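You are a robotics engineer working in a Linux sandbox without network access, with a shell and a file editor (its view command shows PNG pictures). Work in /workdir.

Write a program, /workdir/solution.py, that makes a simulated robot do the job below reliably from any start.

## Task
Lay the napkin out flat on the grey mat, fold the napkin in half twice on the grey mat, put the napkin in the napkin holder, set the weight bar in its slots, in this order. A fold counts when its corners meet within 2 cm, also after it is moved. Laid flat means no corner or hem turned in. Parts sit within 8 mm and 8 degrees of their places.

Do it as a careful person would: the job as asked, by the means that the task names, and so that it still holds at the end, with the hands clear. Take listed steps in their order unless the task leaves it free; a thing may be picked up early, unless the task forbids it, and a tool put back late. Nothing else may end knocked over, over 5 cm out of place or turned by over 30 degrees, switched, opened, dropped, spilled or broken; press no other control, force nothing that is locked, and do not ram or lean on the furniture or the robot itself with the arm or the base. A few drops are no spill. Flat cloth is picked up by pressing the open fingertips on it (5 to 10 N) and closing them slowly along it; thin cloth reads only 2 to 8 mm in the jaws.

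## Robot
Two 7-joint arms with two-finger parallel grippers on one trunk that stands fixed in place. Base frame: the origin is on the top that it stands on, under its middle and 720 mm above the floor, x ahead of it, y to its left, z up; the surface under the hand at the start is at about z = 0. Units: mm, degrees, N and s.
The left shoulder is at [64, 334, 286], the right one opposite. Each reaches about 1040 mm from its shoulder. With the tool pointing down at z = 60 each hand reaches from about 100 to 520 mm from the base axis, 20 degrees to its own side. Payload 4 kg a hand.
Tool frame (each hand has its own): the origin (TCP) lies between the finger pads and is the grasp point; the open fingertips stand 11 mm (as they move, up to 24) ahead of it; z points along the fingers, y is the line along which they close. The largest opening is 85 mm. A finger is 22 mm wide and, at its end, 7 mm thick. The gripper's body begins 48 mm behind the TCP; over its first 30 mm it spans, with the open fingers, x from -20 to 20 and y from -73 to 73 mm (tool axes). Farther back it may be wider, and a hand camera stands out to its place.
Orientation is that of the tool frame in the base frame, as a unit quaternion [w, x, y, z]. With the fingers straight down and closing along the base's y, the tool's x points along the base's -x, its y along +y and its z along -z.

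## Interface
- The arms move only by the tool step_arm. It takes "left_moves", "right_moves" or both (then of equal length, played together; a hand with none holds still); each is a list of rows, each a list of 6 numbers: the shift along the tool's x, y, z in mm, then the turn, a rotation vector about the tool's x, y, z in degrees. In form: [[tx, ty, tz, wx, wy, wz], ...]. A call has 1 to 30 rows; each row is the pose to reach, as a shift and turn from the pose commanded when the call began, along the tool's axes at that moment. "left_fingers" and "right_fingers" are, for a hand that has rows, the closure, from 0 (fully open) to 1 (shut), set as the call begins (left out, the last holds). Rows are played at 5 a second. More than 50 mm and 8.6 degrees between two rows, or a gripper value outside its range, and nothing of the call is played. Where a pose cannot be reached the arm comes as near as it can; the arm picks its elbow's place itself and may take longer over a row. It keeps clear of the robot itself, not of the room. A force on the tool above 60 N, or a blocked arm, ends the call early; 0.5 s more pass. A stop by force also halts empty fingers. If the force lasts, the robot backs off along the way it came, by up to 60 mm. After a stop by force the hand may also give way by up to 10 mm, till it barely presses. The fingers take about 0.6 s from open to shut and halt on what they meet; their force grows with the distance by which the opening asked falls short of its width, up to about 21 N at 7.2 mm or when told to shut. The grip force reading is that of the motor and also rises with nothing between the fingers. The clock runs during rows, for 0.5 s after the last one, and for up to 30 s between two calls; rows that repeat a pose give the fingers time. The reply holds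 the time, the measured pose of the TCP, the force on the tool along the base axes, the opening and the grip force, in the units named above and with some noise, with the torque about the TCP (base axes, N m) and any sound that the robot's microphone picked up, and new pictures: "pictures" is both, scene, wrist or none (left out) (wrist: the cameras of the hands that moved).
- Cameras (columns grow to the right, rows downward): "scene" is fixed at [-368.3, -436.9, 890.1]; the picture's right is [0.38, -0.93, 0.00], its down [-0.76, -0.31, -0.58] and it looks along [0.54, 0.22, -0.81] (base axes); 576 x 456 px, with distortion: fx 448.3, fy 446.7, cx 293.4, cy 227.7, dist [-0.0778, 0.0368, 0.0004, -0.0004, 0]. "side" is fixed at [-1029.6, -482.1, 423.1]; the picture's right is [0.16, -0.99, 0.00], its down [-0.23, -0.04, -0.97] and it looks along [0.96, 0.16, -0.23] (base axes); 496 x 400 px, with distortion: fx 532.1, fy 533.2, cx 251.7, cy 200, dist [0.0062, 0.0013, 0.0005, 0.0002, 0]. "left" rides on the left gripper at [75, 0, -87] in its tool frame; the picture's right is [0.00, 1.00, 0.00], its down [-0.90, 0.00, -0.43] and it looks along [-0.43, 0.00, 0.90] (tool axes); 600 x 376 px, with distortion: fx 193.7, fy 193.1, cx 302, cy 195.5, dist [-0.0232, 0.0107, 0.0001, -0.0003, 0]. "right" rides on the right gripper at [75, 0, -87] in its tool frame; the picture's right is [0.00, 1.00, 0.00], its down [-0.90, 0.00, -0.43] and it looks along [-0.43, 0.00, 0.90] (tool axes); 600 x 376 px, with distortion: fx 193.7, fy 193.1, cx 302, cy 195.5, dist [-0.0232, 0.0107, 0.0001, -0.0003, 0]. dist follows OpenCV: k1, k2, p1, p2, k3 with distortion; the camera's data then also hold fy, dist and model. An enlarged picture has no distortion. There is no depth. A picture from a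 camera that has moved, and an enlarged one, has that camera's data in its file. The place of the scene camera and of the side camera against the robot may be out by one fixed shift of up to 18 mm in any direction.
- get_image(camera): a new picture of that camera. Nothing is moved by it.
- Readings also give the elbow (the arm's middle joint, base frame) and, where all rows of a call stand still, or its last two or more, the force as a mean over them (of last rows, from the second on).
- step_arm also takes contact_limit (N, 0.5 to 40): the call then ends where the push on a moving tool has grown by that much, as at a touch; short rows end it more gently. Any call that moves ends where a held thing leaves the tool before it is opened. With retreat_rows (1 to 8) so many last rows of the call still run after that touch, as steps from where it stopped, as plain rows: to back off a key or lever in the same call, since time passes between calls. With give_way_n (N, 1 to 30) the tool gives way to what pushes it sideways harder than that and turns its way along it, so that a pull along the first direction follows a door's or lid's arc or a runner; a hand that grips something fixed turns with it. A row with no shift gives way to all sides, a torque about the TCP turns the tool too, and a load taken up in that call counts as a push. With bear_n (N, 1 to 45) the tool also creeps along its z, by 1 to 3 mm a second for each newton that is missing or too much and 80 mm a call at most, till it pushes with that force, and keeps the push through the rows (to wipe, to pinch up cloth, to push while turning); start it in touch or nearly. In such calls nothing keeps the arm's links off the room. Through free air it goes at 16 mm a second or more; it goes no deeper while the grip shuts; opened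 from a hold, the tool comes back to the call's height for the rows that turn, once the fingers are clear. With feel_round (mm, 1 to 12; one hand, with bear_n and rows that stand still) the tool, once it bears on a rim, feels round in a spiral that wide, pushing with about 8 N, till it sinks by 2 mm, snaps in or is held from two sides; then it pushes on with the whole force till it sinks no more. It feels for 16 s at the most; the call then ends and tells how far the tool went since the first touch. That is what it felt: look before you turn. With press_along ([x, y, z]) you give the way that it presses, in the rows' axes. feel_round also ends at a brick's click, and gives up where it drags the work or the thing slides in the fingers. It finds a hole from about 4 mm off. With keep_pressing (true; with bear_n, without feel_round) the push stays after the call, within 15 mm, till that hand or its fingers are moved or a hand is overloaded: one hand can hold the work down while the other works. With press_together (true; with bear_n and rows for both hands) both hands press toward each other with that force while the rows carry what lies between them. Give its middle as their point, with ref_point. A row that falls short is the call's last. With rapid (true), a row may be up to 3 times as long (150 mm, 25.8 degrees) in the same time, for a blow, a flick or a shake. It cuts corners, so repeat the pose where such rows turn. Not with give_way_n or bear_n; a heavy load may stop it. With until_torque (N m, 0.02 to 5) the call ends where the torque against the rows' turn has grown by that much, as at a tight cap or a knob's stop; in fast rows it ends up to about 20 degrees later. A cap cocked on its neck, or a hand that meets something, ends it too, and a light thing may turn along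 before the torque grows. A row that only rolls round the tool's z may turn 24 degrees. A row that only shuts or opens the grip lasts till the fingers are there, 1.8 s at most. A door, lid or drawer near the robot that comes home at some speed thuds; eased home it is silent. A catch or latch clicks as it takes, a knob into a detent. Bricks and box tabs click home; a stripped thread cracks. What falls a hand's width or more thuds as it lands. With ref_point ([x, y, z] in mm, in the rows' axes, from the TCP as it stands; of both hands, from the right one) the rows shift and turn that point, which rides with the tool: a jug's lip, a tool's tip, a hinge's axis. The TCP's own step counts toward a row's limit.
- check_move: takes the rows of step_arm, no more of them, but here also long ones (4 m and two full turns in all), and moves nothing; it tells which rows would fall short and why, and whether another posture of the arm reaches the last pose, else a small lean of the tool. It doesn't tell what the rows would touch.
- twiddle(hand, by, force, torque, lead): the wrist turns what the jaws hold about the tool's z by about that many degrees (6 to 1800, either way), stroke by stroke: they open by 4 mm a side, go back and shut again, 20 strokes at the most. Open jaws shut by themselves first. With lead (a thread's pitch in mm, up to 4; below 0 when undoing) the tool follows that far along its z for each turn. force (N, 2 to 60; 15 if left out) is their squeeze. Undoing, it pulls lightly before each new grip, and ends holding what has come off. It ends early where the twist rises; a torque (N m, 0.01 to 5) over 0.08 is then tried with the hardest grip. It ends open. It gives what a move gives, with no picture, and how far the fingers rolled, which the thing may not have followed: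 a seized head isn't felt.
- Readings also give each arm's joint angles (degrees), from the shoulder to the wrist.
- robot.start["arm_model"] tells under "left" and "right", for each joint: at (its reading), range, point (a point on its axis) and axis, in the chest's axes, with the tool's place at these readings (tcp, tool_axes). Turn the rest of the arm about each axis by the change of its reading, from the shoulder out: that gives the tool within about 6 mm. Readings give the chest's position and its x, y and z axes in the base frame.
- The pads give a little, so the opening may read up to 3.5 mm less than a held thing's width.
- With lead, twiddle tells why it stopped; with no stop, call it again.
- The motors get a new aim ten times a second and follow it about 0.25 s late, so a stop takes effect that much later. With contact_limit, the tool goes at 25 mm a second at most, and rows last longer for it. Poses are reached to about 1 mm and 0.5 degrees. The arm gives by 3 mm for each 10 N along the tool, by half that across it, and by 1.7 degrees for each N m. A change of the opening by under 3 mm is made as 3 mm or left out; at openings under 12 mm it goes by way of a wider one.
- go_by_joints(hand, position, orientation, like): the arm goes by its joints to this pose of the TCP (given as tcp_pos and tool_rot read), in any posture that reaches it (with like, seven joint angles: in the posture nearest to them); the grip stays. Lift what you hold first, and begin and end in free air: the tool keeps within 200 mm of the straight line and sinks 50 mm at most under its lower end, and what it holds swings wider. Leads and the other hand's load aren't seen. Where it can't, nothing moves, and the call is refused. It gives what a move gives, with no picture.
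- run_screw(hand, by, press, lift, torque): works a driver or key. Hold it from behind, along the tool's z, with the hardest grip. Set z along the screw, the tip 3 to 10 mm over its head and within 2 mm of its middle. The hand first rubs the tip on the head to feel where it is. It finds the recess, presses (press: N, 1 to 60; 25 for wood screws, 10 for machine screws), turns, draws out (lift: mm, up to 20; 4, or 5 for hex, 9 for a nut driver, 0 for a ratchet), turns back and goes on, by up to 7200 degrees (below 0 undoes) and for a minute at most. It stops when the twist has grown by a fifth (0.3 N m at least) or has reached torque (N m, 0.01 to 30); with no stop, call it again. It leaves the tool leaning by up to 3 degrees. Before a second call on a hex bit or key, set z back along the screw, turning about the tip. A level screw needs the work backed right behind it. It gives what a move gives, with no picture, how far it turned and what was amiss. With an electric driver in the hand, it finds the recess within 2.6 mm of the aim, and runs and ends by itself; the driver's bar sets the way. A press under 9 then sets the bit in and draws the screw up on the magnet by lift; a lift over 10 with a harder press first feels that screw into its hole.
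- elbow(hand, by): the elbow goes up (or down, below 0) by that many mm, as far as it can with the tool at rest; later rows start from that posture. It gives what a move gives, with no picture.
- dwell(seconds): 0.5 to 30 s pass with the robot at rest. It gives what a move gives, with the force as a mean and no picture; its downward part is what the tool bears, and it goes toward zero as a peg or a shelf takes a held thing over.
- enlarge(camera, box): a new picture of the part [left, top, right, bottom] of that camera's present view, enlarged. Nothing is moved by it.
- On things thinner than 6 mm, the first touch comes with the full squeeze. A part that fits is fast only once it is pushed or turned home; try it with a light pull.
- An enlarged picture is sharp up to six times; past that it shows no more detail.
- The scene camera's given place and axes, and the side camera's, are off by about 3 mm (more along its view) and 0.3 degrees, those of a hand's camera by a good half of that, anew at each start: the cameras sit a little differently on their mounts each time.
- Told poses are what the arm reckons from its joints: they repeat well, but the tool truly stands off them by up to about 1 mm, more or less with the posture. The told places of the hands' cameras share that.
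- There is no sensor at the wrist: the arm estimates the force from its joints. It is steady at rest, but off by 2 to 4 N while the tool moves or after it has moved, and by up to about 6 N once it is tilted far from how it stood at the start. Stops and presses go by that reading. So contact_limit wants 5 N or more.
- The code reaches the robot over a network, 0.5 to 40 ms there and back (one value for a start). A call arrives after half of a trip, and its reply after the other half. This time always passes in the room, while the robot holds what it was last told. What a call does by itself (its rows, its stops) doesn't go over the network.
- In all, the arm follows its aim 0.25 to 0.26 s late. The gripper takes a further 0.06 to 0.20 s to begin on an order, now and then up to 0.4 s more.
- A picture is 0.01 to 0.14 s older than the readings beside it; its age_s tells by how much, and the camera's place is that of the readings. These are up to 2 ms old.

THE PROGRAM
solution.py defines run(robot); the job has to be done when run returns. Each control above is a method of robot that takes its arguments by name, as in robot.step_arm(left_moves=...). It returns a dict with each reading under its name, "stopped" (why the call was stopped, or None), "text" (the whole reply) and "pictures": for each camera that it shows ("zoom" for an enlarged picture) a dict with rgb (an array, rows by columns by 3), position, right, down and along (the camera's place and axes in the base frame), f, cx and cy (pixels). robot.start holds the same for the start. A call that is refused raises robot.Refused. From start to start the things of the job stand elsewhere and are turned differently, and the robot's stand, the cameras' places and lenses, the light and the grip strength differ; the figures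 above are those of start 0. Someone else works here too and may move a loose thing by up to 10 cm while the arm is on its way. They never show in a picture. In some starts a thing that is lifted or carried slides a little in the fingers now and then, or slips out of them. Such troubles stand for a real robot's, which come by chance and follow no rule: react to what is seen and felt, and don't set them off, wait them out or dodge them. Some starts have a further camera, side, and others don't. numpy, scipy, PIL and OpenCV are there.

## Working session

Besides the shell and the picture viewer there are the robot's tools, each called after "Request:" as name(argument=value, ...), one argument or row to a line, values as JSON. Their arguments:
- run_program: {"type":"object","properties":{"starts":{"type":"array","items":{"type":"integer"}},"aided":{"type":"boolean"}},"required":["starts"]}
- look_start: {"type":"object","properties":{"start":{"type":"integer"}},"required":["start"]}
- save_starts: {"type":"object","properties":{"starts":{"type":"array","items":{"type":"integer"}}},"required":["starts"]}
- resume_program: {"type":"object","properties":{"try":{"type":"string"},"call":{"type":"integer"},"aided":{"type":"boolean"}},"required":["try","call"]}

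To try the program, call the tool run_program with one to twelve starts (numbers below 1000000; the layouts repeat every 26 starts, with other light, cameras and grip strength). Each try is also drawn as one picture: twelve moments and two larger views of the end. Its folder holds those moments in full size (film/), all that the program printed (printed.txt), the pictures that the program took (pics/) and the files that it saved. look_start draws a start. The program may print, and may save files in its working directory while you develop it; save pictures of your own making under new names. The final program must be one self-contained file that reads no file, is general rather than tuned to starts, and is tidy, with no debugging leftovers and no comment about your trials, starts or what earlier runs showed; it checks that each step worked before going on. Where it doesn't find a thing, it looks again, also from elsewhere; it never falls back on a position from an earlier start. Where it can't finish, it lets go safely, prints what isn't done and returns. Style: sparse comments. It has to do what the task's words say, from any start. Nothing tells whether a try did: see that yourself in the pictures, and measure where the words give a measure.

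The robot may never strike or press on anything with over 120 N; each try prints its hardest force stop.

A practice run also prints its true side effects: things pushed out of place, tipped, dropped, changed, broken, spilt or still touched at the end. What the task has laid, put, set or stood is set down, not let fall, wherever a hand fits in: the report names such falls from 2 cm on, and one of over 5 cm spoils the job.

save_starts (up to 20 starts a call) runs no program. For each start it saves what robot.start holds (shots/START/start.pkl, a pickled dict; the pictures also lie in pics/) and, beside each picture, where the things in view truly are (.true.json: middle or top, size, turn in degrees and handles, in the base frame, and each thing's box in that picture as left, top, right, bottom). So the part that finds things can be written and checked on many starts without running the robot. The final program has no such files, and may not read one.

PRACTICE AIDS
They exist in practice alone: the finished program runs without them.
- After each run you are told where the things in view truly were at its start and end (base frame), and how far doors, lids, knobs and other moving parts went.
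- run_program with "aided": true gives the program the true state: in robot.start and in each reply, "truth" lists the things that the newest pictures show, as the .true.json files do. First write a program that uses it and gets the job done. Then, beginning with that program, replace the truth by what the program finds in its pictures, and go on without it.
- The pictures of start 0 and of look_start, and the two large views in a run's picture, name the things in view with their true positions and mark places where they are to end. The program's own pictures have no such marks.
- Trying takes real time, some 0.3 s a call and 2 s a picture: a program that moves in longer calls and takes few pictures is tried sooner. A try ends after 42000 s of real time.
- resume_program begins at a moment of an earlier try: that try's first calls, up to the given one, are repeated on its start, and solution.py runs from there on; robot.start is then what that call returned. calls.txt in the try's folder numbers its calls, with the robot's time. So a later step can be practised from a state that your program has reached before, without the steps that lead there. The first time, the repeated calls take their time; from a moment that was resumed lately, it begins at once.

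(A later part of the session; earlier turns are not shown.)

View /workdir/w/m0.png

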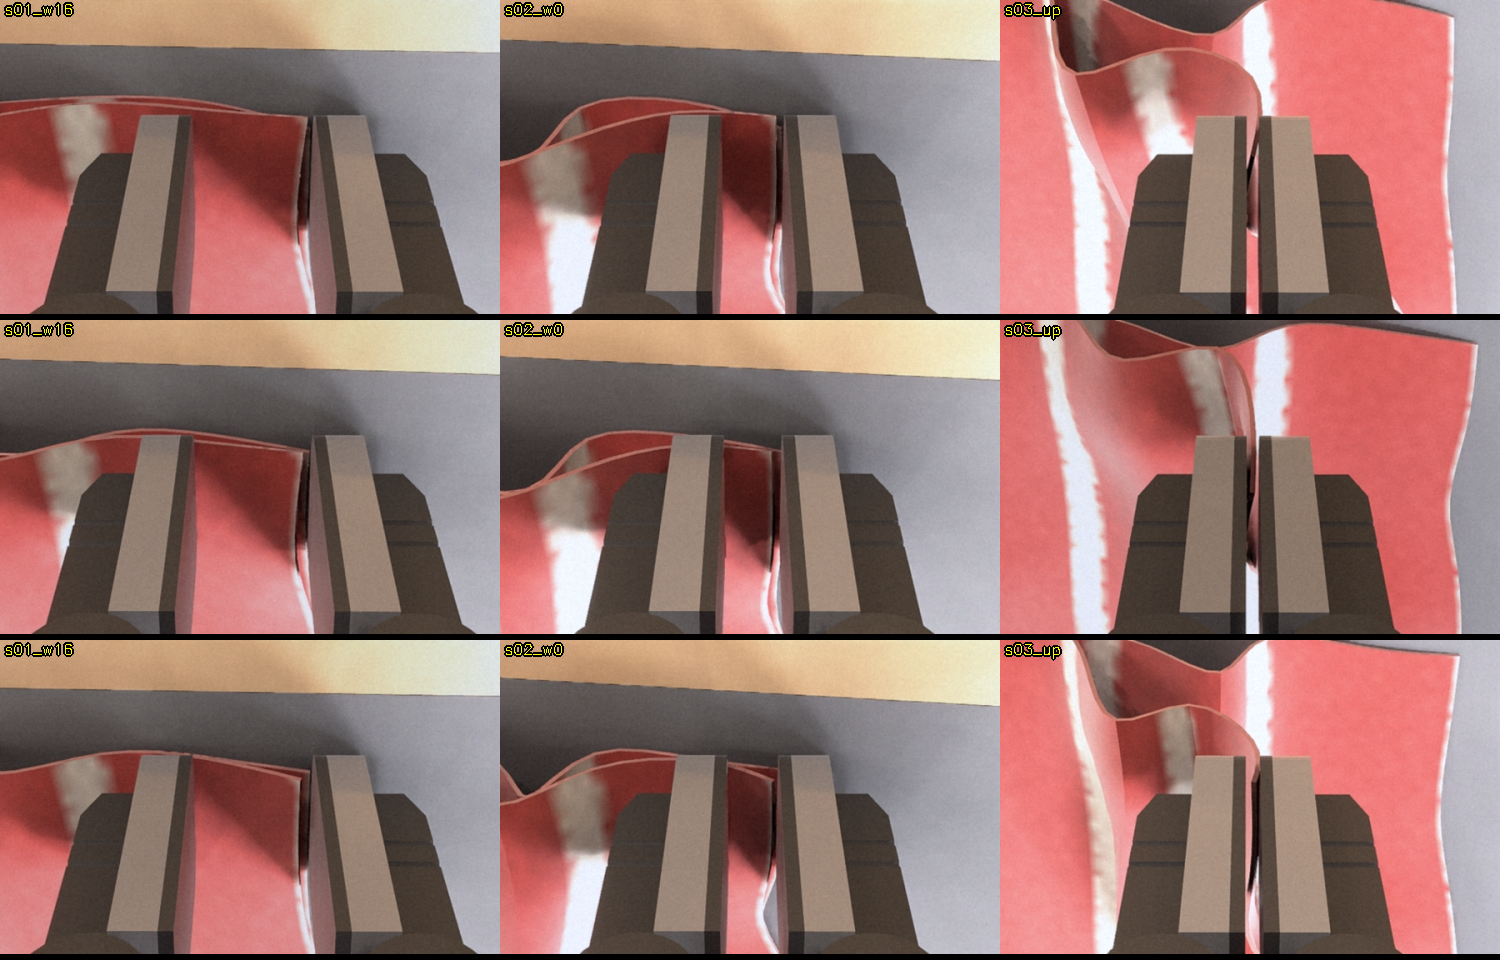

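```bash
cd /workdir && cat src/a_core.py && cat mk.sh && cat w/dev.py
```

```text
"""Lay a napkin flat, fold it twice, put it in its holder and set the weight bar on it."""
from itertools import combinations

import cv2
import numpy as np
from scipy.spatial.transform import Rotation

HANDS = ('left', 'right')
TIP = 24.0                                 # shut fingertips ahead of the TCP
WRIST = 333.0                              # wrist behind the shut fingertips
CAMERA = np.array([75.0, 0.0, -87.0])      # hand camera in the tool frame
OPENING = 85.0
BASES = {'left': np.array([60.0, 330.0]), 'right': np.array([60.0, -330.0])}
BASE_RADIUS = 46.0                         # of the arms' feet and of the trunk's foot
HOVER = 75.0

SIDE = 375.0                               # of the napkin
BITE, INSET = 30.0, 7.5                    # cloth gathered at a corner; fingers' middle from the side hem
STAGGER = 12.0                             # the two layers slide by about this much in the second fold
MAT = [(0, 230, 260)]                      # shapes seen from above, as boxes: offset, half length, half width
HOLDER = [(0, 117.5, 117.5)]
BAR = [(-68, 54, 5), (68, 54, 5), (-124.7, 3.3, 14), (124.7, 3.3, 14)]
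BAR_END = [(0, 3.3, 14)]
KNOB = [(0, 11, 11)]
RIM, POSTS = 20.0, 42.0                    # heights of the holder


class Failed(Exception):
    pass


def unit(v):
    v = np.asarray(v, float)
    return v / max(np.linalg.norm(v), 1e-9)


def heading(v):
    return float(np.degrees(np.arctan2(v[1], v[0])))


def direction(degrees):
    return np.array([np.cos(np.radians(degrees)), np.sin(np.radians(degrees))])


def left_of(v):
    return np.array([-v[1], v[0]])


def wrap(degrees, low, period=180.0):
    return (degrees - low) % period + low


def at(p, z):
    return np.array([p[0], p[1], z], float)


def tool(yaw, toward=180.0, lean=0.0):
    """Fingers down, closing along the heading yaw + 90, their tips swung to the heading `toward`."""
    axis = at(-left_of(direction(toward)), 0)
    turn = Rotation.from_rotvec(axis * lean, degrees=True) * Rotation.from_euler('z', yaw, degrees=True)
    return turn.as_matrix() @ np.diag([-1.0, 1.0, -1.0])


def slanted(yaw=0.0):
    """The tool leaning so that its camera looks straight down."""
    return tool(yaw, yaw + 180, 25)


def reachable(hand, p, yaw, free=False):
    """The most upright tool that reaches p; unless free, it leans only about its closing axis."""
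    out = np.asarray(p[:2]) - BASES[hand]
    back = unit(out) if free else direction(yaw) * np.sign(direction(yaw) @ out)
    for lean in range(0, 41):
        if np.linalg.norm(out + back * WRIST * np.sin(np.radians(lean))) > 268:
            return tool(yaw, heading(-back), lean)
    return None


def touch_height(R, opening):
    """Height of the shut fingertips' place at which the fingers meet the table."""
    drawn_back = np.interp(opening, [0, 40, 50, 65, 85], [0, 0, 1.5, 5, 12])
    return 11 * abs(R[2, 0]) + (7 + opening / 2) * abs(R[2, 1]) + drawn_back * R[2, 2]


class Arms:
    """Moves the hands; a pose is (place of the shut fingertips, rotation matrix)."""

    def __init__(self, robot):
        self.robot = robot
        self.now = robot.start

    def pose(self, hand):
        w, x, y, z = self.now[hand + '_tool_rot']
        R = Rotation.from_quat([x, y, z, w]).as_matrix()
        return np.array(self.now[hand + '_tcp_pos'], float) + TIP * R[:, 2], R

    def tip(self, hand):
        return self.pose(hand)[0]

    def width(self, hand):
        return self.now[hand + '_grip_width']

    def force(self, hand):
        return np.array(self.now[hand + '_wrist_force'], float)

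    def step(self, rows, opening=None, **options):
        for hand, moves in rows.items():
            options[hand + '_moves'] = moves
            if opening is not None:
                options[hand + '_fingers'] = float(1 - opening / OPENING)
        self.now = self.robot.step_arm(**options)
        return not self.now['stopped']

    def stay(self, hands, rows=1, **options):
        return self.step({hand: [[0.0] * 6] * rows for hand in hands}, **options)

    def move(self, routes, pace=44.0, **options):
        """Takes each hand through its list of poses, in step with the other. False if it was stopped."""
        paths = {hand: [self.pose(hand)] for hand in routes}
        for leg in range(max(map(len, routes.values()))):
            legs, count = {}, 1
            for hand, route in routes.items():
                p0, R0 = paths[hand][-1]
                p1, R1 = route[min(leg, len(route) - 1)]
                turn = Rotation.from_matrix(R0.T @ R1).as_rotvec()
                legs[hand] = p0, p1 - p0, R0, turn
                count = max(count, np.linalg.norm(p1 - p0) / pace, np.degrees(np.linalg.norm(turn)) / 7.8)
            count = int(np.ceil(count))
            for hand, (p0, shift, R0, turn) in legs.items():
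                paths[hand] += [(p0 + shift * k / count, R0 @ Rotation.from_rotvec(turn * k / count).as_matrix())
                                for k in range(1, count + 1)]
        total = len(next(iter(paths.values())))
        for first in range(1, total, 30):
            rows = {hand: self.rows(hand, path[first:first + 30]) for hand, path in paths.items()}
            if not self.step(rows, **options):
                return False
        return True

    def rows(self, hand, path):
        p0, R0 = self.pose(hand)
        return [[*map(float, R0.T @ (p - TIP * R[:, 2] - p0 + TIP * R0[:, 2])),
                 *map(float, Rotation.from_matrix(R0.T @ R).as_rotvec(degrees=True))] for p, R in path]

    def shift(self, shifts, **options):
        return self.move({hand: [(self.tip(hand) + d, self.pose(hand)[1])] for hand, d in shifts.items()}, **options)


def camera_pose(place, R):
    return np.asarray(place, float) - R @ CAMERA + TIP * R[:, 2], R


cd /workdir
if [ -n "$1" ]; then cat src/*.py w/dev.py > solution.py; [ -f "$1" ] && cat "$1" >> solution.py; else cat src/*.py > solution.py; fi
python3 -m py_compile solution.py && wc -l solution.py


import sys, time, pickle
T0 = time.time(); LOG = open('log.txt', 'w'); NPIC = [0]
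def log(*a): print(*a, file=LOG, flush=True)
def nap(r):
    for t in r.get('truth') or []:
        if t['name'] == 'napkin': return t
def brief(r, tag=''):
    s = '%-16s t%.1f r%.0f ' % (tag, r['time'], time.time() - T0)
    for h in HANDS:
        w, x, y, z = r[h + '_tool_rot']; R = Rotation.from_quat([x, y, z, w]).as_matrix()
        s += '%s%s F%s w%.1f ' % (h[0], np.round(np.array(r[h + '_tcp_pos']) + 24 * R[:, 2]).astype(int).tolist(), np.round(r[h + '_wrist_force']).astype(int).tolist(), r[h + '_grip_width'])
    s = s.replace(', ', ',')
    t = nap(r)
    if t: s += '| %s %s %s' % (str(np.array(t['own_corners']).astype(int).tolist()).replace(' ', ''), t['lies_open'], t['top_z'])
    if r.get('stopped'): s += ' STOP ' + r['stopped'][:70]
    log(s)
_step = Arms.step
def step(self, rows, opening=None, **o):
    f = sys._getframe(1)
    while f.f_code.co_name in ('move', 'stay', 'shift', 'step', 'glide'): f = f.f_back
    ok = _step(self, rows, opening, **o)
    brief(self.now, '%s:%d' % (f.f_code.co_name[:11], len(next(iter(rows.values())))))
    if 'short' in self.now['text'] and not self.now['stopped']: log('    TEXT', [l for l in self.now['text'].split('\n') if 'short' in l][0][:200])
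    if f.f_code.co_name == 'pinch' and PT: log('    TEXT', self.now['text'].replace('\n', ' | ')[:PT])
    return ok
PT = 0
Arms.step = step
def save(name, rgb):
    NPIC[0] += 1
    cv2.imwrite('s%02d_%s.png' % (NPIC[0], name), np.ascontiguousarray(np.clip(rgb, 0, 255).astype(np.uint8)[..., ::-1]))
def draw(P, c=None, marks=()):
    im = np.clip(P.rgb, 0, 255).astype(np.uint8).copy()
    px = lambda p: tuple(int(round(v)) for v in ((np.array(p[:2]) - P.low) / P.cell)[::-1])
    if c is not None:
        for p in c.outline: im[px(p)[::-1]] = (0, 255, 0)
        for i, p in enumerate(c.corners): cv2.circle(im, px(p), 3 + i, (0, 0, 255), 1)
    for p in marks: cv2.drawMarker(im, px(p), (255, 255, 0), 0, 8)
    return im[::-1, ::-1]
_survey = Job.survey
def survey(self, *a, **k):
    c = _survey(self, *a, **k)
    if c is not None:
        log('   SEEN area %.3f' % (c.area / SIDE ** 2), 'corners', c.corners.round().astype(int).tolist(), 'len', c.lengths.round().tolist(), 'square', c.square.round().astype(int).tolist())
    save('survey', draw(self.plan, c))
    return c
Job.survey = survey
_CAMS = {}
def snap(job, name, cam, P=None, half=None):
    r = job.robot
    if P is None: return save(name, r.get_image(camera=cam)['pictures'][cam]['rgb'])
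    if cam in HANDS or cam not in _CAMS:
        try: _CAMS[cam] = r.get_image(camera=cam)['pictures'][cam]
        except Exception: return
    c = _CAMS[cam]
    u, v = project(c, np.array(P, float)); s = half * c['f'] / np.linalg.norm(np.array(P) - c['position'])
    H, W = c['rgb'].shape[:2]; k = H / W
    save(name, r.enlarge(camera=cam, box=[int(max(0, u - s)), int(max(0, v - s * k)), int(min(W, u + s)), int(min(H, v + s * k))])['pictures']['zoom']['rgb'])
_corner = Plan.corner
def corner(self, mask, guess, outward, *a, **k):
    r = _corner(self, mask, guess, outward, *a, **k)
    log('   CORNER', np.round(guess), None if r is None else (r[0].round(1).tolist(), round(heading(r[1])), round(heading(r[2]))))
    im = draw(self, None, [] if r is None else [r[0]]).copy(); e = (mask & ~(cv2.erode(mask.astype(np.uint8), disc(1)) > 0))[::-1, ::-1]; im[e] = (0, 255, 0)
    c = (np.array(im.shape[:2]) - (np.array(guess) - self.low) / self.cell).astype(int); h = int(90 / self.cell)
    save('corner', im[max(0, c[0] - h):c[0] + h, max(0, c[1] - h):c[1] + h])
    return r
Plan.corner = corner
_locate = locate
def locate(picture, feature, boxes, z, low, high, yaws):
    r = _locate(picture, feature, boxes, z, low, high, yaws)
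    name = [k for k in ('MAT', 'HOLDER', 'BAR', 'BAR_END', 'KNOB') if globals()[k] is boxes][0]
    log('   LOCATE %s z%.0f score %.2f %s %.2f' % (name, z, r[0], r[1].round(1), r[2]))
    if name != 'MAT' and PICS_LOCATE:
        s = 40 if name in ('BAR_END', 'KNOB') else 170
        P = Plan(picture, r[1] - s, r[1] + s, z, s / 170)
        u = direction(r[2])
        save(name, draw(P, None, [r[1] + (o + i * a) * u + j * b * left_of(u) for o, a, b in boxes for i in (1, -1) for j in (1, -1)]))
    return r
PICS_LOCATE = True
_nih = Job.napkin_in_holder
def nih(self):
    c = _nih(self); t = nap(self.hands.now)
    log('   TRAY middle', c.middle().round(1), 'turn %.1f' % heading(c.far), 'len', c.lengths.round().tolist(), 'truth', t and t['centre'])
    save('tray', draw(self.plan, c)); return c
Job.napkin_in_holder = nih
def variant():
    n = int(open('/workdir/w/variant.txt').read()); open('/workdir/w/variant.txt', 'w').write(str(n + 1)); log('VARIANT', n); return n
def tips(job, name, hand='right'):
    save(name, job.robot.enlarge(camera=hand, box=[252, 190, 352, 253])['pictures']['zoom']['rgb'])
```

```bash
cd /workdir && cat src/b_see.py
```

```text
def project(picture, points):
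    axes = np.array([picture['right'], picture['down'], picture['along']], float)
    q = (np.asarray(points, float) - picture['position']) @ axes.T
    x, y = (q[..., i] / np.maximum(q[..., 2], 1e-3) for i in (0, 1))
    if picture.get('dist') is not None:
        k1, k2, p1, p2, k3 = picture['dist']
        r2 = np.minimum(x * x + y * y, 6.0)
        k = 1 + r2 * (k1 + r2 * (k2 + r2 * k3))
        x, y = (x * k + 2 * p1 * x * y + p2 * (r2 + 2 * x * x), y * k + p1 * (r2 + 2 * y * y) + 2 * p2 * x * y)
    return np.stack([picture['cx'] + picture['f'] * x, picture['cy'] + picture.get('fy', picture['f']) * y], -1)


def disc(radius):
    return cv2.getStructuringElement(cv2.MORPH_ELLIPSE, (2 * int(radius) + 1,) * 2)


def opened(mask, radius):
    return cv2.morphologyEx(mask.astype(np.uint8), cv2.MORPH_OPEN, disc(radius)) > 0


def closed(mask, radius):
    return cv2.morphologyEx(mask.astype(np.uint8), cv2.MORPH_CLOSE, disc(radius)) > 0


def grown(mask, radius):
    return cv2.dilate(mask.astype(np.uint8), disc(radius)) > 0


def largest(mask):
    count, labels, stats, _ = cv2.connectedComponentsWithStats(mask.astype(np.uint8))
    return labels == 1 + np.argmax(stats[1:, cv2.CC_STAT_AREA]) if count > 1 else mask


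class Plan:
    """A picture redrawn as seen from straight above, on a level plane; rows run along x, columns along y."""

    def __init__(self, picture, low, high, z=0.0, cell=1.5, fingers=False):
        self.low, self.cell = np.array(low, float), cell
        x, y = np.meshgrid(np.arange(low[0], high[0], cell), np.arange(low[1], high[1], cell), indexing='ij')
        self.xy = np.stack([x, y], -1)
        uv = project(picture, np.stack([x, y, np.full_like(x, z)], -1)).astype(np.float32)
        height, width = picture['rgb'].shape[:2]
        self.seen = (uv > 1).all(-1) & (uv < [width - 2, height - 2]).all(-1)
        if fingers:
            u, v = (uv - [picture['cx'], picture['cy']]).transpose(2, 0, 1) / picture['f']
            self.seen &= (v < 0.05) | (np.abs(u) > 0.6 + v)
        self.rgb = cv2.remap(np.asarray(picture['rgb'], np.float32), uv[..., 0], uv[..., 1], cv2.INTER_LINEAR,
                             borderMode=cv2.BORDER_REPLICATE) + 4

    def outline(self, mask):
        contours, _ = cv2.findContours(mask.astype(np.uint8), cv2.RETR_EXTERNAL, cv2.CHAIN_APPROX_NONE)
        return max(contours, key=len)[:, 0, ::-1] * self.cell + self.low

    def wood(self):
        """About one on the wooden top, about zero on everything grey, black or red."""
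        yellow = cv2.GaussianBlur(self.rgb[..., 1] - self.rgb[..., 2], (0, 0), 0.7)
        low, high = np.percentile(yellow[self.seen], (15, 92))
        return np.clip((yellow - low) / max(high - low, 10), 0, 0.8) / 0.8

    def match(self, values, boxes, yaws, where=True):
        """Score, place and heading at which a shape stands out best; a box is (offset, half length, half width)."""
        half = int((max(np.hypot(abs(offset) + a, b) for offset, a, b in boxes) + 10) / self.cell)
        grid = np.stack(np.mgrid[-half:half + 1, -half:half + 1], -1).astype(np.float32) * self.cell
        best = (-np.inf, None, None)
        for yaw in yaws:
            u, v = grid @ direction(yaw), grid @ left_of(direction(yaw))
            inside = np.max([np.minimum(a - abs(u - offset), b - abs(v)) for offset, a, b in boxes], 0)
            shape = np.clip(inside / self.cell + 0.5, 0, 1).astype(np.float32)
            kernel = shape - cv2.GaussianBlur(shape, (0, 0), 5 / self.cell)
            score = cv2.filter2D(values.astype(np.float32), -1, kernel / (kernel * shape).sum())
            score = np.where(where, score, -1)
            index = np.unravel_index(np.argmax(score), score.shape)
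            if score[index] > best[0]:
                best = float(score[index]), self.xy[index].copy(), float(yaw)
        return best

    def corner(self, mask, guess, outward, reach=45.0):
        """The mask's corner near a guess and the directions of its two hems, the clockwise one first."""
        contours, _ = cv2.findContours(mask.astype(np.uint8), cv2.RETR_EXTERNAL, cv2.CHAIN_APPROX_NONE)
        cells = np.concatenate([np.zeros((0, 2), int)] + [c[:, 0, ::-1] for c in contours if len(c) > 80])
        points = cells[~grown(~self.seen, 5 / self.cell)[tuple(cells.T)]] * self.cell + self.low
        near = points[np.linalg.norm(points - guess, axis=1) < reach]
        if len(near) < 20:
            return None
        tip = near[np.argmax(near @ outward)]
        away = np.linalg.norm(points - tip, axis=1)
        lines = []
        for side in (1, -1):
            hem = points[(away > 7) & (away < 36) & (side * (points - tip) @ left_of(outward) > 0)]
            if len(hem) < 10:
                return None
            line = cv2.fitLine(hem.astype(np.float32), cv2.DIST_HUBER, 1.0, 0.01, 0.01)[:, 0].astype(float)
            lines.append((line[2:], line[:2] * np.sign(line[:2] @ (line[2:] - tip))))
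        (a, u), (b, v) = lines
        if abs(u @ v) > 0.6:
            return None
        crossing = a + np.linalg.solve(np.array([u, -v]).T, b - a)[0] * u
        return (crossing if np.linalg.norm(crossing - tip) < 8 else tip), u, v

    def halfway(self, mask, p, way):
        """The middle of the mask along a line through p, and its length there."""
        offsets = self.xy[largest(mask)] - p
        along = offsets[np.abs(offsets @ left_of(way)) < 10] @ way
        if len(along) < 100:
            return p, 0.0
        low, high = np.percentile(along, (1, 99))
        return p + way * (low + high) / 2, (high - low) / 0.98

    def red(self):
        r, g, b = np.log(cv2.GaussianBlur(self.rgb, (0, 0), 0.7)).transpose(2, 0, 1)
        return (r + b - 2 * g > 0.26) & (r - g > 0.3) & (r > np.log(35)) & self.seen

    def cloth(self):
        """The red cloth together with its light stripes."""
        red = opened(self.red(), 1)
        if not red.any():
            return red
        r, g, b = cv2.GaussianBlur(self.rgb, (0, 0), 0.7).transpose(2, 0, 1).copy()
        spread = 6 / self.cell
        shade = cv2.GaussianBlur(r * red, (0, 0), spread) / (cv2.GaussianBlur(red.astype(np.float32), (0, 0), spread) + 1e-6)
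        stripes = b > 1.2 * cv2.morphologyEx(b, cv2.MORPH_OPEN, disc(10 / self.cell))
        stripes &= grown(red, 10 / self.cell) & self.seen & (g / b < 1.09 * np.median((g / b)[red])) & (r > 0.88 * shade)
        return opened(closed(red | stripes, 4.5 / self.cell), 4.5 / self.cell)


def solid(plan):
    return 1 - plan.wood()


def slender(plan):
    return cv2.morphologyEx(plan.wood(), cv2.MORPH_BLACKHAT, disc(10 / plan.cell))


def locate(picture, feature, boxes, z, low, high, yaws):
    """Finds a shape whose middle lies between two points, at first roughly and then finely."""
    size = max(np.hypot(abs(offset) + a, b) for offset, a, b in boxes) + 20
    for cell in (2.0, 0.8):
        plan = Plan(picture, np.subtract(low, size), np.add(high, size), z, cell)
        where = ((plan.xy >= low) & (plan.xy <= high)).all(-1)
        score, place, yaw = plan.match(feature(plan), boxes, yaws, where)
        low, high, yaws = place - 5, place + 5, yaw + np.arange(-1.5, 1.6, 0.25)
    return score, place, yaw


def polygon_area(points):
    x, y = points[..., 0], points[..., 1]
    return (x * np.roll(y, -1, -1) - y * np.roll(x, -1, -1)).sum(-1) / 2


class Cloth:
    """The napkin's outline. Corners go near-left, near-right, far-right, far-left; side i starts at corner i."""

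    def __init__(self, plan, mask):
        self.outline = plan.outline(mask)
        if polygon_area(self.outline) < 0:
            self.outline = self.outline[::-1]
        self.area = polygon_area(self.outline)
        self.contour = self.outline.astype(np.float32)
        hull = cv2.approxPolyDP(cv2.convexHull(self.contour), 2.0, True)[:, 0].astype(float)
        if len(hull) < 4:
            hull = cv2.convexHull(self.contour)[:, 0].astype(float)
        fours = hull[np.array(list(combinations(range(len(hull)), 4)))]
        four = fours[np.argmax(np.abs(polygon_area(fours)))]
        if polygon_area(four) < 0:
            four = four[::-1]
        sides = np.array([unit(v) for v in np.roll(four, -1, 0) - four])
        self.corners = np.roll(four, -np.argmax(np.roll(sides[:, 1], 2) - sides[:, 1]), 0)
        self.lengths = np.linalg.norm(np.roll(self.corners, -1, 0) - self.corners, axis=1)
        self.centre = self.corners.mean(0)
        self.square = np.array([self.sharp_corner(i) for i in range(4)])
        near_left, near_right, far_right, far_left = self.square
        self.far = unit(far_left + far_right - near_left - near_right - left_of(far_left + near_left - far_right - near_right))

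    def measures(self, width, depth, slack, fill):
        """Whether the outline is a rectangle of about that size."""
        diagonals = np.linalg.norm(self.corners[:2] - self.corners[2:], axis=1)
        return (np.all(np.abs(self.lengths - [width, depth] * 2) < slack) and np.ptp(diagonals) < 2 * slack
                and self.area > fill * width * depth)

    def middle(self):
        moments = cv2.moments(self.contour)
        return np.array([moments['m10'], moments['m01']]) / moments['m00']

    def side_points(self, i):
        a, b = (np.argmin(np.linalg.norm(self.outline - self.corners[k % 4], axis=1)) for k in (i, i + 1))
        return np.roll(self.outline, -a, 0)[:(b - a) % len(self.outline) + 1]

    def sharp_corner(self, i):
        """Where the two hems that meet at a corner cross."""
        lines = []
        for side in (i - 1, i):
            points = self.side_points(side)
            away = np.linalg.norm(points - self.corners[i], axis=1)
            points = points[(away > 10) & (away < 60)].astype(np.float32)
            if len(points) < 5:
                return self.corners[i]
            lines.append(cv2.fitLine(points, cv2.DIST_HUBER, 1.5, 0.01, 0.01)[:, 0].astype(float))
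        a, b = lines
        t = np.linalg.lstsq(np.array([a[:2], -b[:2]]).T, b[2:] - a[2:], rcond=1e-2)[0]
        crossing = a[2:] + t[0] * a[:2]
        return crossing if np.linalg.norm(crossing - self.corners[i]) < 15 else self.corners[i]

    def depth(self, p):
        """How far p lies inside the outline."""
        return cv2.pointPolygonTest(self.contour, (float(p[0]), float(p[1])), True)

    def inside(self, p, depth):
        """The first point from p toward the middle that lies so deep inside the outline."""
        way = unit(self.centre - p)
        for t in np.arange(0, np.linalg.norm(self.centre - p), 2.0):
            if self.depth(p + t * way) >= depth:
                return p + t * way
        return self.centre

    def hem(self, corner, side, reach=70.0):
        """The direction in which a side leaves one of its corners."""
        points = self.side_points(side)
        near = np.linalg.norm(points - self.corners[corner], axis=1) < reach
        return unit(points[near].mean(0) - self.corners[corner])
```

```bash
cd /workdir && cat src/c_job.py
```

```text
class Hands(Arms):
    """What the fingers can do with cloth. Goals map a hand to (place on the table, rotation matrix)."""

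    def hover(self, goals, opening=None, height=HOVER):
        self.move({hand: [(at(p, height), R)] for hand, (p, R) in goals.items()}, opening=opening, pictures='wrist')

    def rise(self, hands, height=HOVER, **options):
        self.move({hand: [(at(self.tip(hand), height), self.pose(hand)[1])] for hand in hands}, **options)

    def press(self, goals, opening, force=8.0, level=0.0):
        """Sets the fingertips down; gives the height at which each hand found the cloth."""
        self.move({hand: [(at(p, level + z + touch_height(R, opening)), R) for z in (25, 1.5)]
                   for hand, (p, R) in goals.items()}, pace=25)
        for _ in range(5):
            self.stay(goals, 2, bear_n=force)
            if all(-self.force(hand) @ self.pose(hand)[1][:, 2] > force - 2.5 for hand in goals):
                break
        return {hand: self.tip(hand)[2] - touch_height(R, opening) for hand, (_, R) in goals.items()}

    def glide(self, goals, opening, floors, **options):
        self.move({hand: [(at(p, floors[hand] + touch_height(R, opening)), R)] for hand, (p, R) in goals.items()},
                  opening=opening, **options)

    def drag(self, starts, ends, opening=0, level=0.0, pace=20):
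        """Presses on the cloth and slides it."""
        self.glide(ends, opening, self.press(starts, opening, level=level), pace=pace)
        self.shift({hand: -70 * self.pose(hand)[1][:, 2] for hand in ends})

    def pinch(self, goals, opening):
        """Gathers a ridge of cloth in each hand."""
        self.press(goals, opening)
        self.squeeze(goals)

    def squeeze(self, hands):
        """Shuts the fingers along the cloth; a ridge that wedges them apart settles when they let go and shut again."""
        self.stay(hands, 1, bear_n=8.0, opening=0)
        for opening in (24, 32, 40):
            wedged = [hand for hand in hands if self.width(hand) > 5.5]
            if wedged:
                self.stay(wedged, 1, opening=opening)
                self.stay(wedged, 1, opening=0)
        self.check_grip(hands)

    def check_grip(self, hands):
        if any(self.width(hand) < 1.3 for hand in hands):
            raise Failed('the napkin is not in the fingers')

    def one_finger(self, posts, way, yaws, openings, gap, level=0.0):
        """One finger of each hand stands at its post, pressing, while the other moves just above the table."""
        def goals(opening):
            lean = min(np.degrees(np.arcsin(gap / (opening + 7))), 12)
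            return {hand: (p + opening / 2 * way, tool(yaws[hand], heading(way), lean)) for hand, p in posts.items()}
        self.move({hand: [(at(p, 45), R)] for hand, (p, R) in goals(openings[0]).items()}, opening=openings[0])
        floors = self.press(goals(openings[0]), openings[0], 7.0, level)
        for opening in openings[1:]:
            self.glide(goals(opening), opening, floors)

    def corner(self, hand, guess, outward, level=0.0):
        """A corner of the napkin in the hand's newest picture."""
        plan = Plan(self.now['pictures'][hand], guess - 110, guess + 110, level + 1.5, 0.75, fingers=True)
        found = plan.corner(plan.cloth(), guess, unit(outward))
        if found is None:
            raise Failed('a corner of the napkin is not where it was expected')
        return found[0]


class Edge:
    """The side of the napkin that the hands work on: its outward direction, and each hand's end and yaw."""

    def __init__(self, out, sides, yaws):
        self.out, self.sides, self.yaws = out, sides, yaws

    def goals(self, corners, ahead, inset, lean=0.0):
        return {hand: (p + ahead * self.out - inset * self.sides[hand], tool(self.yaws[hand], heading(-self.out), lean))
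                for hand, p in corners.items()}

    def corners(self, hands, guesses, level=0.0):
        return {hand: hands.corner(hand, p, self.out + self.sides[hand], level) for hand, p in guesses.items()}


class Job:
    def __init__(self, robot):
        self.robot = robot
        self.hands = Hands(robot)
        self.cloth = self.mat = self.holder = None

    # Looking

    def look(self, place, R=slanted(), **options):
        self.hands.move({'right': [camera_pose(place, R)]}, pictures='wrist', **options)
        return self.hands.now['pictures']['right']

    def survey(self):
        """Takes both hands out of the way and looks down on the napkin."""
        hands = self.hands
        routes = {'left': [camera_pose((330, 110, 520), tool(90, 270, 25))], 'right': [camera_pose((400, -560, 400), slanted())]}
        if np.linalg.norm(hands.tip('left') - hands.tip('right')) < 260:
            for hand, away in (('left', (0, 130, 100)), ('right', (0, -160, 60))):
                routes[hand].insert(0, (hands.tip(hand) + away, hands.pose(hand)[1]))
        hands.move(routes, opening=OPENING)
        picture = self.robot.enlarge(camera='left', box=[120, 0, 480, 226])['pictures']['zoom']
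        if self.mat is None:
            self.mat = locate(picture, solid, MAT, 0, (60, -330), (320, -30), range(-6, 7, 2))[1]
        self.plan = Plan(picture, (-40, -440), (720, 240), 2.0)
        self.cloth = Cloth(self.plan, largest(self.plan.cloth()))
        return self.cloth

    def find_holder(self):
        low, high = (-20, -760), (330, -420)
        for place in ((170, -570, 400), (120, -640, 450), (240, -520, 450)):
            score, centre, yaw = locate(self.look(place, opening=0), solid, HOLDER, RIM, low, high, range(-20, 21, 2))
            if score > 0.3:
                self.holder = locate(self.look(at(centre, 300)), solid, HOLDER, RIM, centre - 12, centre + 12, [yaw])[1:]
                return
        raise Failed('the napkin holder was not found')

    # Laying flat

    def draw_out(self):
        """Drags the far side away from the robot, which brings the near hem within reach and straightens it."""
        cloth, ends = self.cloth, {}
        for hand, side in zip(HANDS, (1, -1)):
            end = cloth.outline[np.argmax(cloth.outline @ (0.6 * cloth.far + 0.8 * side * left_of(cloth.far)))]
            ends[hand] = cloth.inside(end, 20)
        half = min(np.linalg.norm(ends['left'] - ends['right']) + 40, SIDE - 50) / 2
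        starts = {hand: (p, reachable(hand, p, 0, free=True)) for hand, p in ends.items()}
        self.hands.hover(starts, 0)
        self.hands.drag(starts, {hand: ((610, -90 + side * half), tool(0)) for hand, side in zip(HANDS, (1, -1))})

    def shake_out(self):
        """Hangs the napkin by its near corners and lays it down toward the robot."""
        hands, cloth = self.hands, self.cloth
        opening, along, inside = 42, 31, 16
        goals = {}
        for hand, corner, turn in (('left', 0, 1), ('right', 1, -1)):
            hem = cloth.hem(corner, 0)
            p = cloth.corners[corner] + along * hem + inside * turn * left_of(hem)
            goals[hand] = p, reachable(hand, p, wrap(heading(hem) + 90, -90))
        half = SIDE / 2 - along - 0.36 * opening
        hands.hover(goals, opening)
        hands.press(goals, opening)
        span = hands.tip('right') - hands.tip('left')
        slack = np.linalg.norm(span) / 2 - half
        if slack > 3:
            way = at(unit(span[:2]), 0) * slack
            hands.shift({'left': way, 'right': -way}, pace=10, bear_n=8.0)
        hands.stay(goals, 1, bear_n=8.0, opening=0)
        hands.check_grip(HANDS)
        start = (hands.tip('left') + hands.tip('right'))[:2] / 2

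        def route(*stations):
            return {hand: [((x, -90 + side * half, z), tool(0, 180, lean)) for x, z, lean in stations]
                    for hand, side in zip(HANDS, (1, -1))}
        hands.shift({hand: (15, 0, 40) for hand in HANDS}, pace=20)
        hands.check_grip(HANDS)
        hands.move(route((start[0] + 70, 170, 0), (480, 400, 0)), pace=35)
        hands.move(route((480, 320, 0), (320, 130, 20), (185, 30, 33), (125, 12, 33)), pace=30)
        hands.stay(HANDS, 1, opening=opening)
        hands.shift({hand: (45, 0, 70) for hand in HANDS})

    def slide_home(self):
        """Draws the open napkin onto the mat, as near to the robot's feet as it fits."""
        cloth, hands = self.cloth, self.hands
        far, near_right = direction(-3), np.array([36.0, -277.0])
        targets = {'left': near_right + SIDE * left_of(far), 'right': near_right}
        tools = {'left': tool(0, 180, 25), 'right': tool(0, 222, 34)}
        starts, ends = {}, {}
        for hand, corner, side in (('left', 0, -1), ('right', 1, 1)):
            starts[hand] = cloth.square[corner] + 32 * cloth.far + 32 * side * left_of(cloth.far), tools[hand]
            ends[hand] = targets[hand] + 32 * far + 32 * side * left_of(far), tools[hand]
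        hands.hover(starts, 0)
        hands.drag(starts, ends, pace=15)

    # Folding

    def plough(self, edge, corners, tilt):
        """Takes two corners: one finger pins the cloth while the other pushes the hem up into a ridge."""
        hands, opening = self.hands, BITE + 6
        hands.hover(edge.goals(corners, opening / 2 - BITE, INSET, tilt), opening)
        hands.pinch(edge.goals(edge.corners(hands, corners), opening / 2 - BITE, INSET, tilt), opening)
        hands.shift({hand: at(-10 * edge.out, 40) for hand in HANDS}, pace=20)
        hands.check_grip(HANDS)

    def double(self, edge, places, lean):
        """Hangs the held napkin, lays its free end down at two places and comes back over it."""
        def route(*stations):
            return {hand: [(at(p + ahead * edge.out - INSET * edge.sides[hand], z),
                            tool(edge.yaws[hand], heading(-edge.out), share * lean)) for ahead, z, share in stations]
                    for hand, p in places.items()}
        self.hands.move(route((-8, 170, 0), (-8, 300, 0), (27, 372, 0)), pace=35)
        self.hands.move(route((2, 337, 0), (-58, 312, 0), (-148, 232, 0.5), (-238, 140, 1)), pace=28)
        self.hands.move(route((-178, 150, 0.5), (-118, 110, 0)), pace=28, pictures='wrist')
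        return edge.corners(self.hands, places)

    def lay_on(self, edge, corners, level):
        """Lets the held ridges go short of two corners and strokes them flat."""
        hands = self.hands
        drops = {hand: p - (BITE + 3) * edge.out for hand, p in corners.items()}
        hands.move({hand: [(at(p - 40 * edge.out, 52 + level), R), (at(p, 16 + level), R)]
                    for hand, (p, R) in edge.goals(drops, 0, INSET).items()}, pace=22)
        hands.check_grip(HANDS)
        hands.stay(HANDS, 1, opening=OPENING)
        hands.rise(HANDS, 45)
        posts = {hand: p for hand, (p, _) in edge.goals(drops, -42, INSET).items()}
        hands.one_finger(posts, edge.out, edge.yaws, (20, 40, 58, 72, OPENING), 3.5, level)
        hands.rise(HANDS, 45)

    def tuck(self, edge, corners, level=0.0):
        """Slides the top layer up to a finger that stands just outside the hems."""
        hands = self.hands
        hands.hover(edge.goals(corners, -10, 13), 24)
        corners = edge.corners(hands, corners, level + 2)
        posts = {hand: p for hand, (p, _) in edge.goals(corners, 1.5, 13).items()}
        hands.one_finger(posts, -edge.out, edge.yaws, (24, 16, 9), 2.5, level)
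        hands.rise(corners, 7 + level)
        hands.rise(corners, opening=16)

    def first_fold(self):
        """Folds the near half under the far half, whose hem ends a little to the right."""
        far = self.cloth.far
        edge = Edge(far, {'left': left_of(far), 'right': -left_of(far)}, dict.fromkeys(HANDS, heading(far) + 90))
        self.plough(edge, {'left': self.cloth.square[3], 'right': self.cloth.square[2]}, 1.8)
        edge = Edge(direction(0), {'left': direction(90), 'right': direction(270)}, dict.fromkeys(HANDS, 90))
        hem = np.array([self.mat[0] + MAT[0][1] - 4, -107])
        corners = self.double(edge, {hand: hem + side * (SIDE / 2 - 1) for hand, side in edge.sides.items()}, 24)
        self.lay_on(edge, {hand: p - [0, STAGGER] for hand, p in corners.items()}, 0)
        self.tuck(edge, corners)

    def second_fold(self):
        """Folds the right half of the strip under its left half."""
        hands = self.hands
        near_left, near_right, far_right, far_left = self.cloth.square
        out = unit(far_left + near_left - far_right - near_right)
        turn = heading(out) - 90
        hands.move({'left': [((240, 80, 150), tool(45))], 'right': [((430, -250, 150), tool(110))]})
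        edge = Edge(out, {'left': left_of(out), 'right': -left_of(out)}, {'left': turn, 'right': turn + 180})
        self.plough(edge, {'left': near_left, 'right': far_left}, 3.0)
        edge = Edge(direction(90), {'left': direction(180), 'right': direction(0)}, {'left': 0, 'right': 180})
        hem = np.array([self.mat[0] + MAT[0][1] - SIDE / 4 - 10, 65])
        half = np.linalg.norm(hands.tip('left') - hands.tip('right')) / 2 + INSET
        corners = self.double(edge, {hand: hem + side * half for hand, side in edge.sides.items()}, 0)
        self.lay_on(edge, corners, 3)
        self.tuck(edge, corners)

    # Putting away

    def put_away(self):
        """Takes the napkin by the middle of its last fold and trails it over the holder's rim."""
        hands, cloth, bite, opening = self.hands, self.cloth, 22, 31
        self.find_holder()
        centre, yaw = self.holder
        inward = left_of(cloth.far)
        hands.move({'right': [((380, -400, 200), tool(90))]})
        hands.hover({'right': (cloth.centre - 80 * inward, tool(heading(inward) + 90))}, opening, 110)
        plan = Plan(hands.now['pictures']['right'], cloth.centre - 170, cloth.centre + 170, 10.0, 1.0)
        outline = plan.outline(largest(plan.cloth())) - cloth.centre
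        fold = cloth.centre + inward * (outline[np.abs(outline @ cloth.far) < 10] @ inward).min()
        grip = fold + (bite - opening / 2) * inward
        hands.pinch({'right': (grip, tool(heading(inward) + 90, heading(inward), 3))}, opening)
        R = tool(heading(inward) + 90)
        hands.move({'right': [(at(grip - 10 * inward, 50), R), (at(grip - 70 * inward, 90), R)]}, pace=25)
        hands.check_grip(['right'])

        def route(*stations):
            places = [centre + x * direction(yaw) + y * left_of(direction(yaw)) for x, y, _, _ in stations]
            return {'right': [(at(p, z), reachable('right', p, yaw + turn)) for p, (_, _, z, turn) in zip(places, stations)]}
        hands.move(route((240, 180, 90, 180), (238, 70, 90, 160), (205, -5, 90, 125)), pace=35)
        hands.move(route((140, -24, 90, 95), (70, -12, 85, 87), (-10, -2, 60, 90), (-70, 0, 26, 90)), pace=28)
        hands.check_grip(['right'])
        hands.stay(['right'], 1, opening=50)
        hands.rise(['right'], 110)

    def napkin_in_holder(self):
        centre, _ = self.holder
        picture = self.look(at(centre + [25, 0], 330), opening=0)
        self.plan = Plan(picture, centre - 170, centre + 170, 12.0, 1.0)
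        return Cloth(self.plan, largest(self.plan.cloth()))

    def tidy(self):
        """Evens the napkin's corners and slides it to the middle of the holder."""
        hands = self.hands
        centre, yaw = self.holder
        cloth = self.napkin_in_holder()
        edge = Edge(cloth.far, {'right': -left_of(cloth.far)}, {'right': heading(cloth.far) + 90})
        self.tuck(edge, {'right': cloth.square[2]}, 4.0)
        for _ in range(3):
            cloth = self.napkin_in_holder()
            middle, turn = cloth.middle(), heading(cloth.far)
            if np.linalg.norm(middle - centre) < 3.5 and abs(turn - yaw) < 4:
                return
            start = {'right': (middle, slanted(turn))}
            hands.hover(start, OPENING)
            hands.drag(start, {'right': (centre, slanted(yaw))}, OPENING, 7.0, 8)

    def find_bar(self):
        for place in ((330, -560, 380), (400, -640, 450), (330, -420, 450)):
            score, centre, yaw = locate(self.look(place, opening=0), slender, BAR, 10, (170, -800), (480, -300), range(0, 180, 2))
            if score > 0.08:
                return centre, yaw
        raise Failed('the weight bar was not found')

    def sight_bar(self, centre, yaw, z, reach):
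        picture = self.hands.now['pictures']['right']
        score, centre, yaw = locate(picture, slender, BAR, z, centre - reach, centre + reach, yaw + np.arange(-8, 9, 2))
        if score < 0.08:
            raise Failed('the weight bar is not where it was expected')
        return centre, yaw

    def set_bar(self):
        hands = self.hands

        def grasp(p, along, bottom):
            R = slanted(along - 90)
            return at(p, bottom + 24) + 9 * R[:, 2], R
        centre, along = self.find_bar()
        hands.move({'right': [grasp(centre + 20 * direction(along - 90), along, 65)]}, opening=50, pictures='wrist')
        centre, along = self.sight_bar(centre, along, 10, 40)
        hands.move({'right': [grasp(centre, along, 35), grasp(centre, along, 0)]}, pace=20)
        hands.stay(['right'], 1, opening=0)
        hands.move({'right': [grasp(centre, along, 20)]}, pace=15, pictures='wrist')
        if not 17 < hands.width('right') < 28:
            raise Failed('the weight bar is not in the fingers')
        seen, turned = self.sight_bar(centre, along, 30, 10)
        slots, yaw = self.holder
        aim = yaw + 90 + along - turned
        place = slots + Rotation.from_euler('z', aim - along, degrees=True).apply(at(centre - seen, 0))[:2]
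        hands.move({'right': [grasp(centre, along, POSTS + 8), grasp(place, aim, POSTS + 8)]}, pace=25)
        hands.move({'right': [grasp(place, aim, RIM - 4)]}, pace=6, contact_limit=6.0)
        hands.stay(['right'], 1, opening=50)
        hands.move({'right': [grasp(place, aim, 110)]})

    def bar_in_slots(self):
        centre, yaw = self.holder
        for side in (1, -1):
            end = centre + side * 124.7 * direction(yaw + 90)
            score, seen, _ = locate(self.look(at(end, 300), opening=0), solid, BAR_END, RIM + 8, end - 8, end + 8, [yaw + 90])
            if score < 0.15 or abs((seen - end) @ direction(yaw)) > 4:
                return False
        return True


def run(robot):
    job = Job(robot)
    folds = None
    for _ in range(12):
        cloth = job.survey()
        if folds == 2 and cloth.measures(SIDE / 2, SIDE / 2, 25, 0.85):
            job.put_away()
            job.tidy()
            job.set_bar()
            print('bar in slots', job.bar_in_slots())
            return
        if folds == 1 and cloth.measures(SIDE, SIDE / 2, 20, 0.9):
            job.second_fold()
            folds = 2
        elif folds:
            print('fold failed')
            return
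        elif not cloth.measures(SIDE, SIDE, 16, 0.955):
            if cloth.corners[:2, 0].mean() < 200:
                job.draw_out()
            else:
                job.shake_out()
        elif cloth.centre[0] > 245:
            job.slide_home()
        else:
            job.first_fold()
            folds = 1
```

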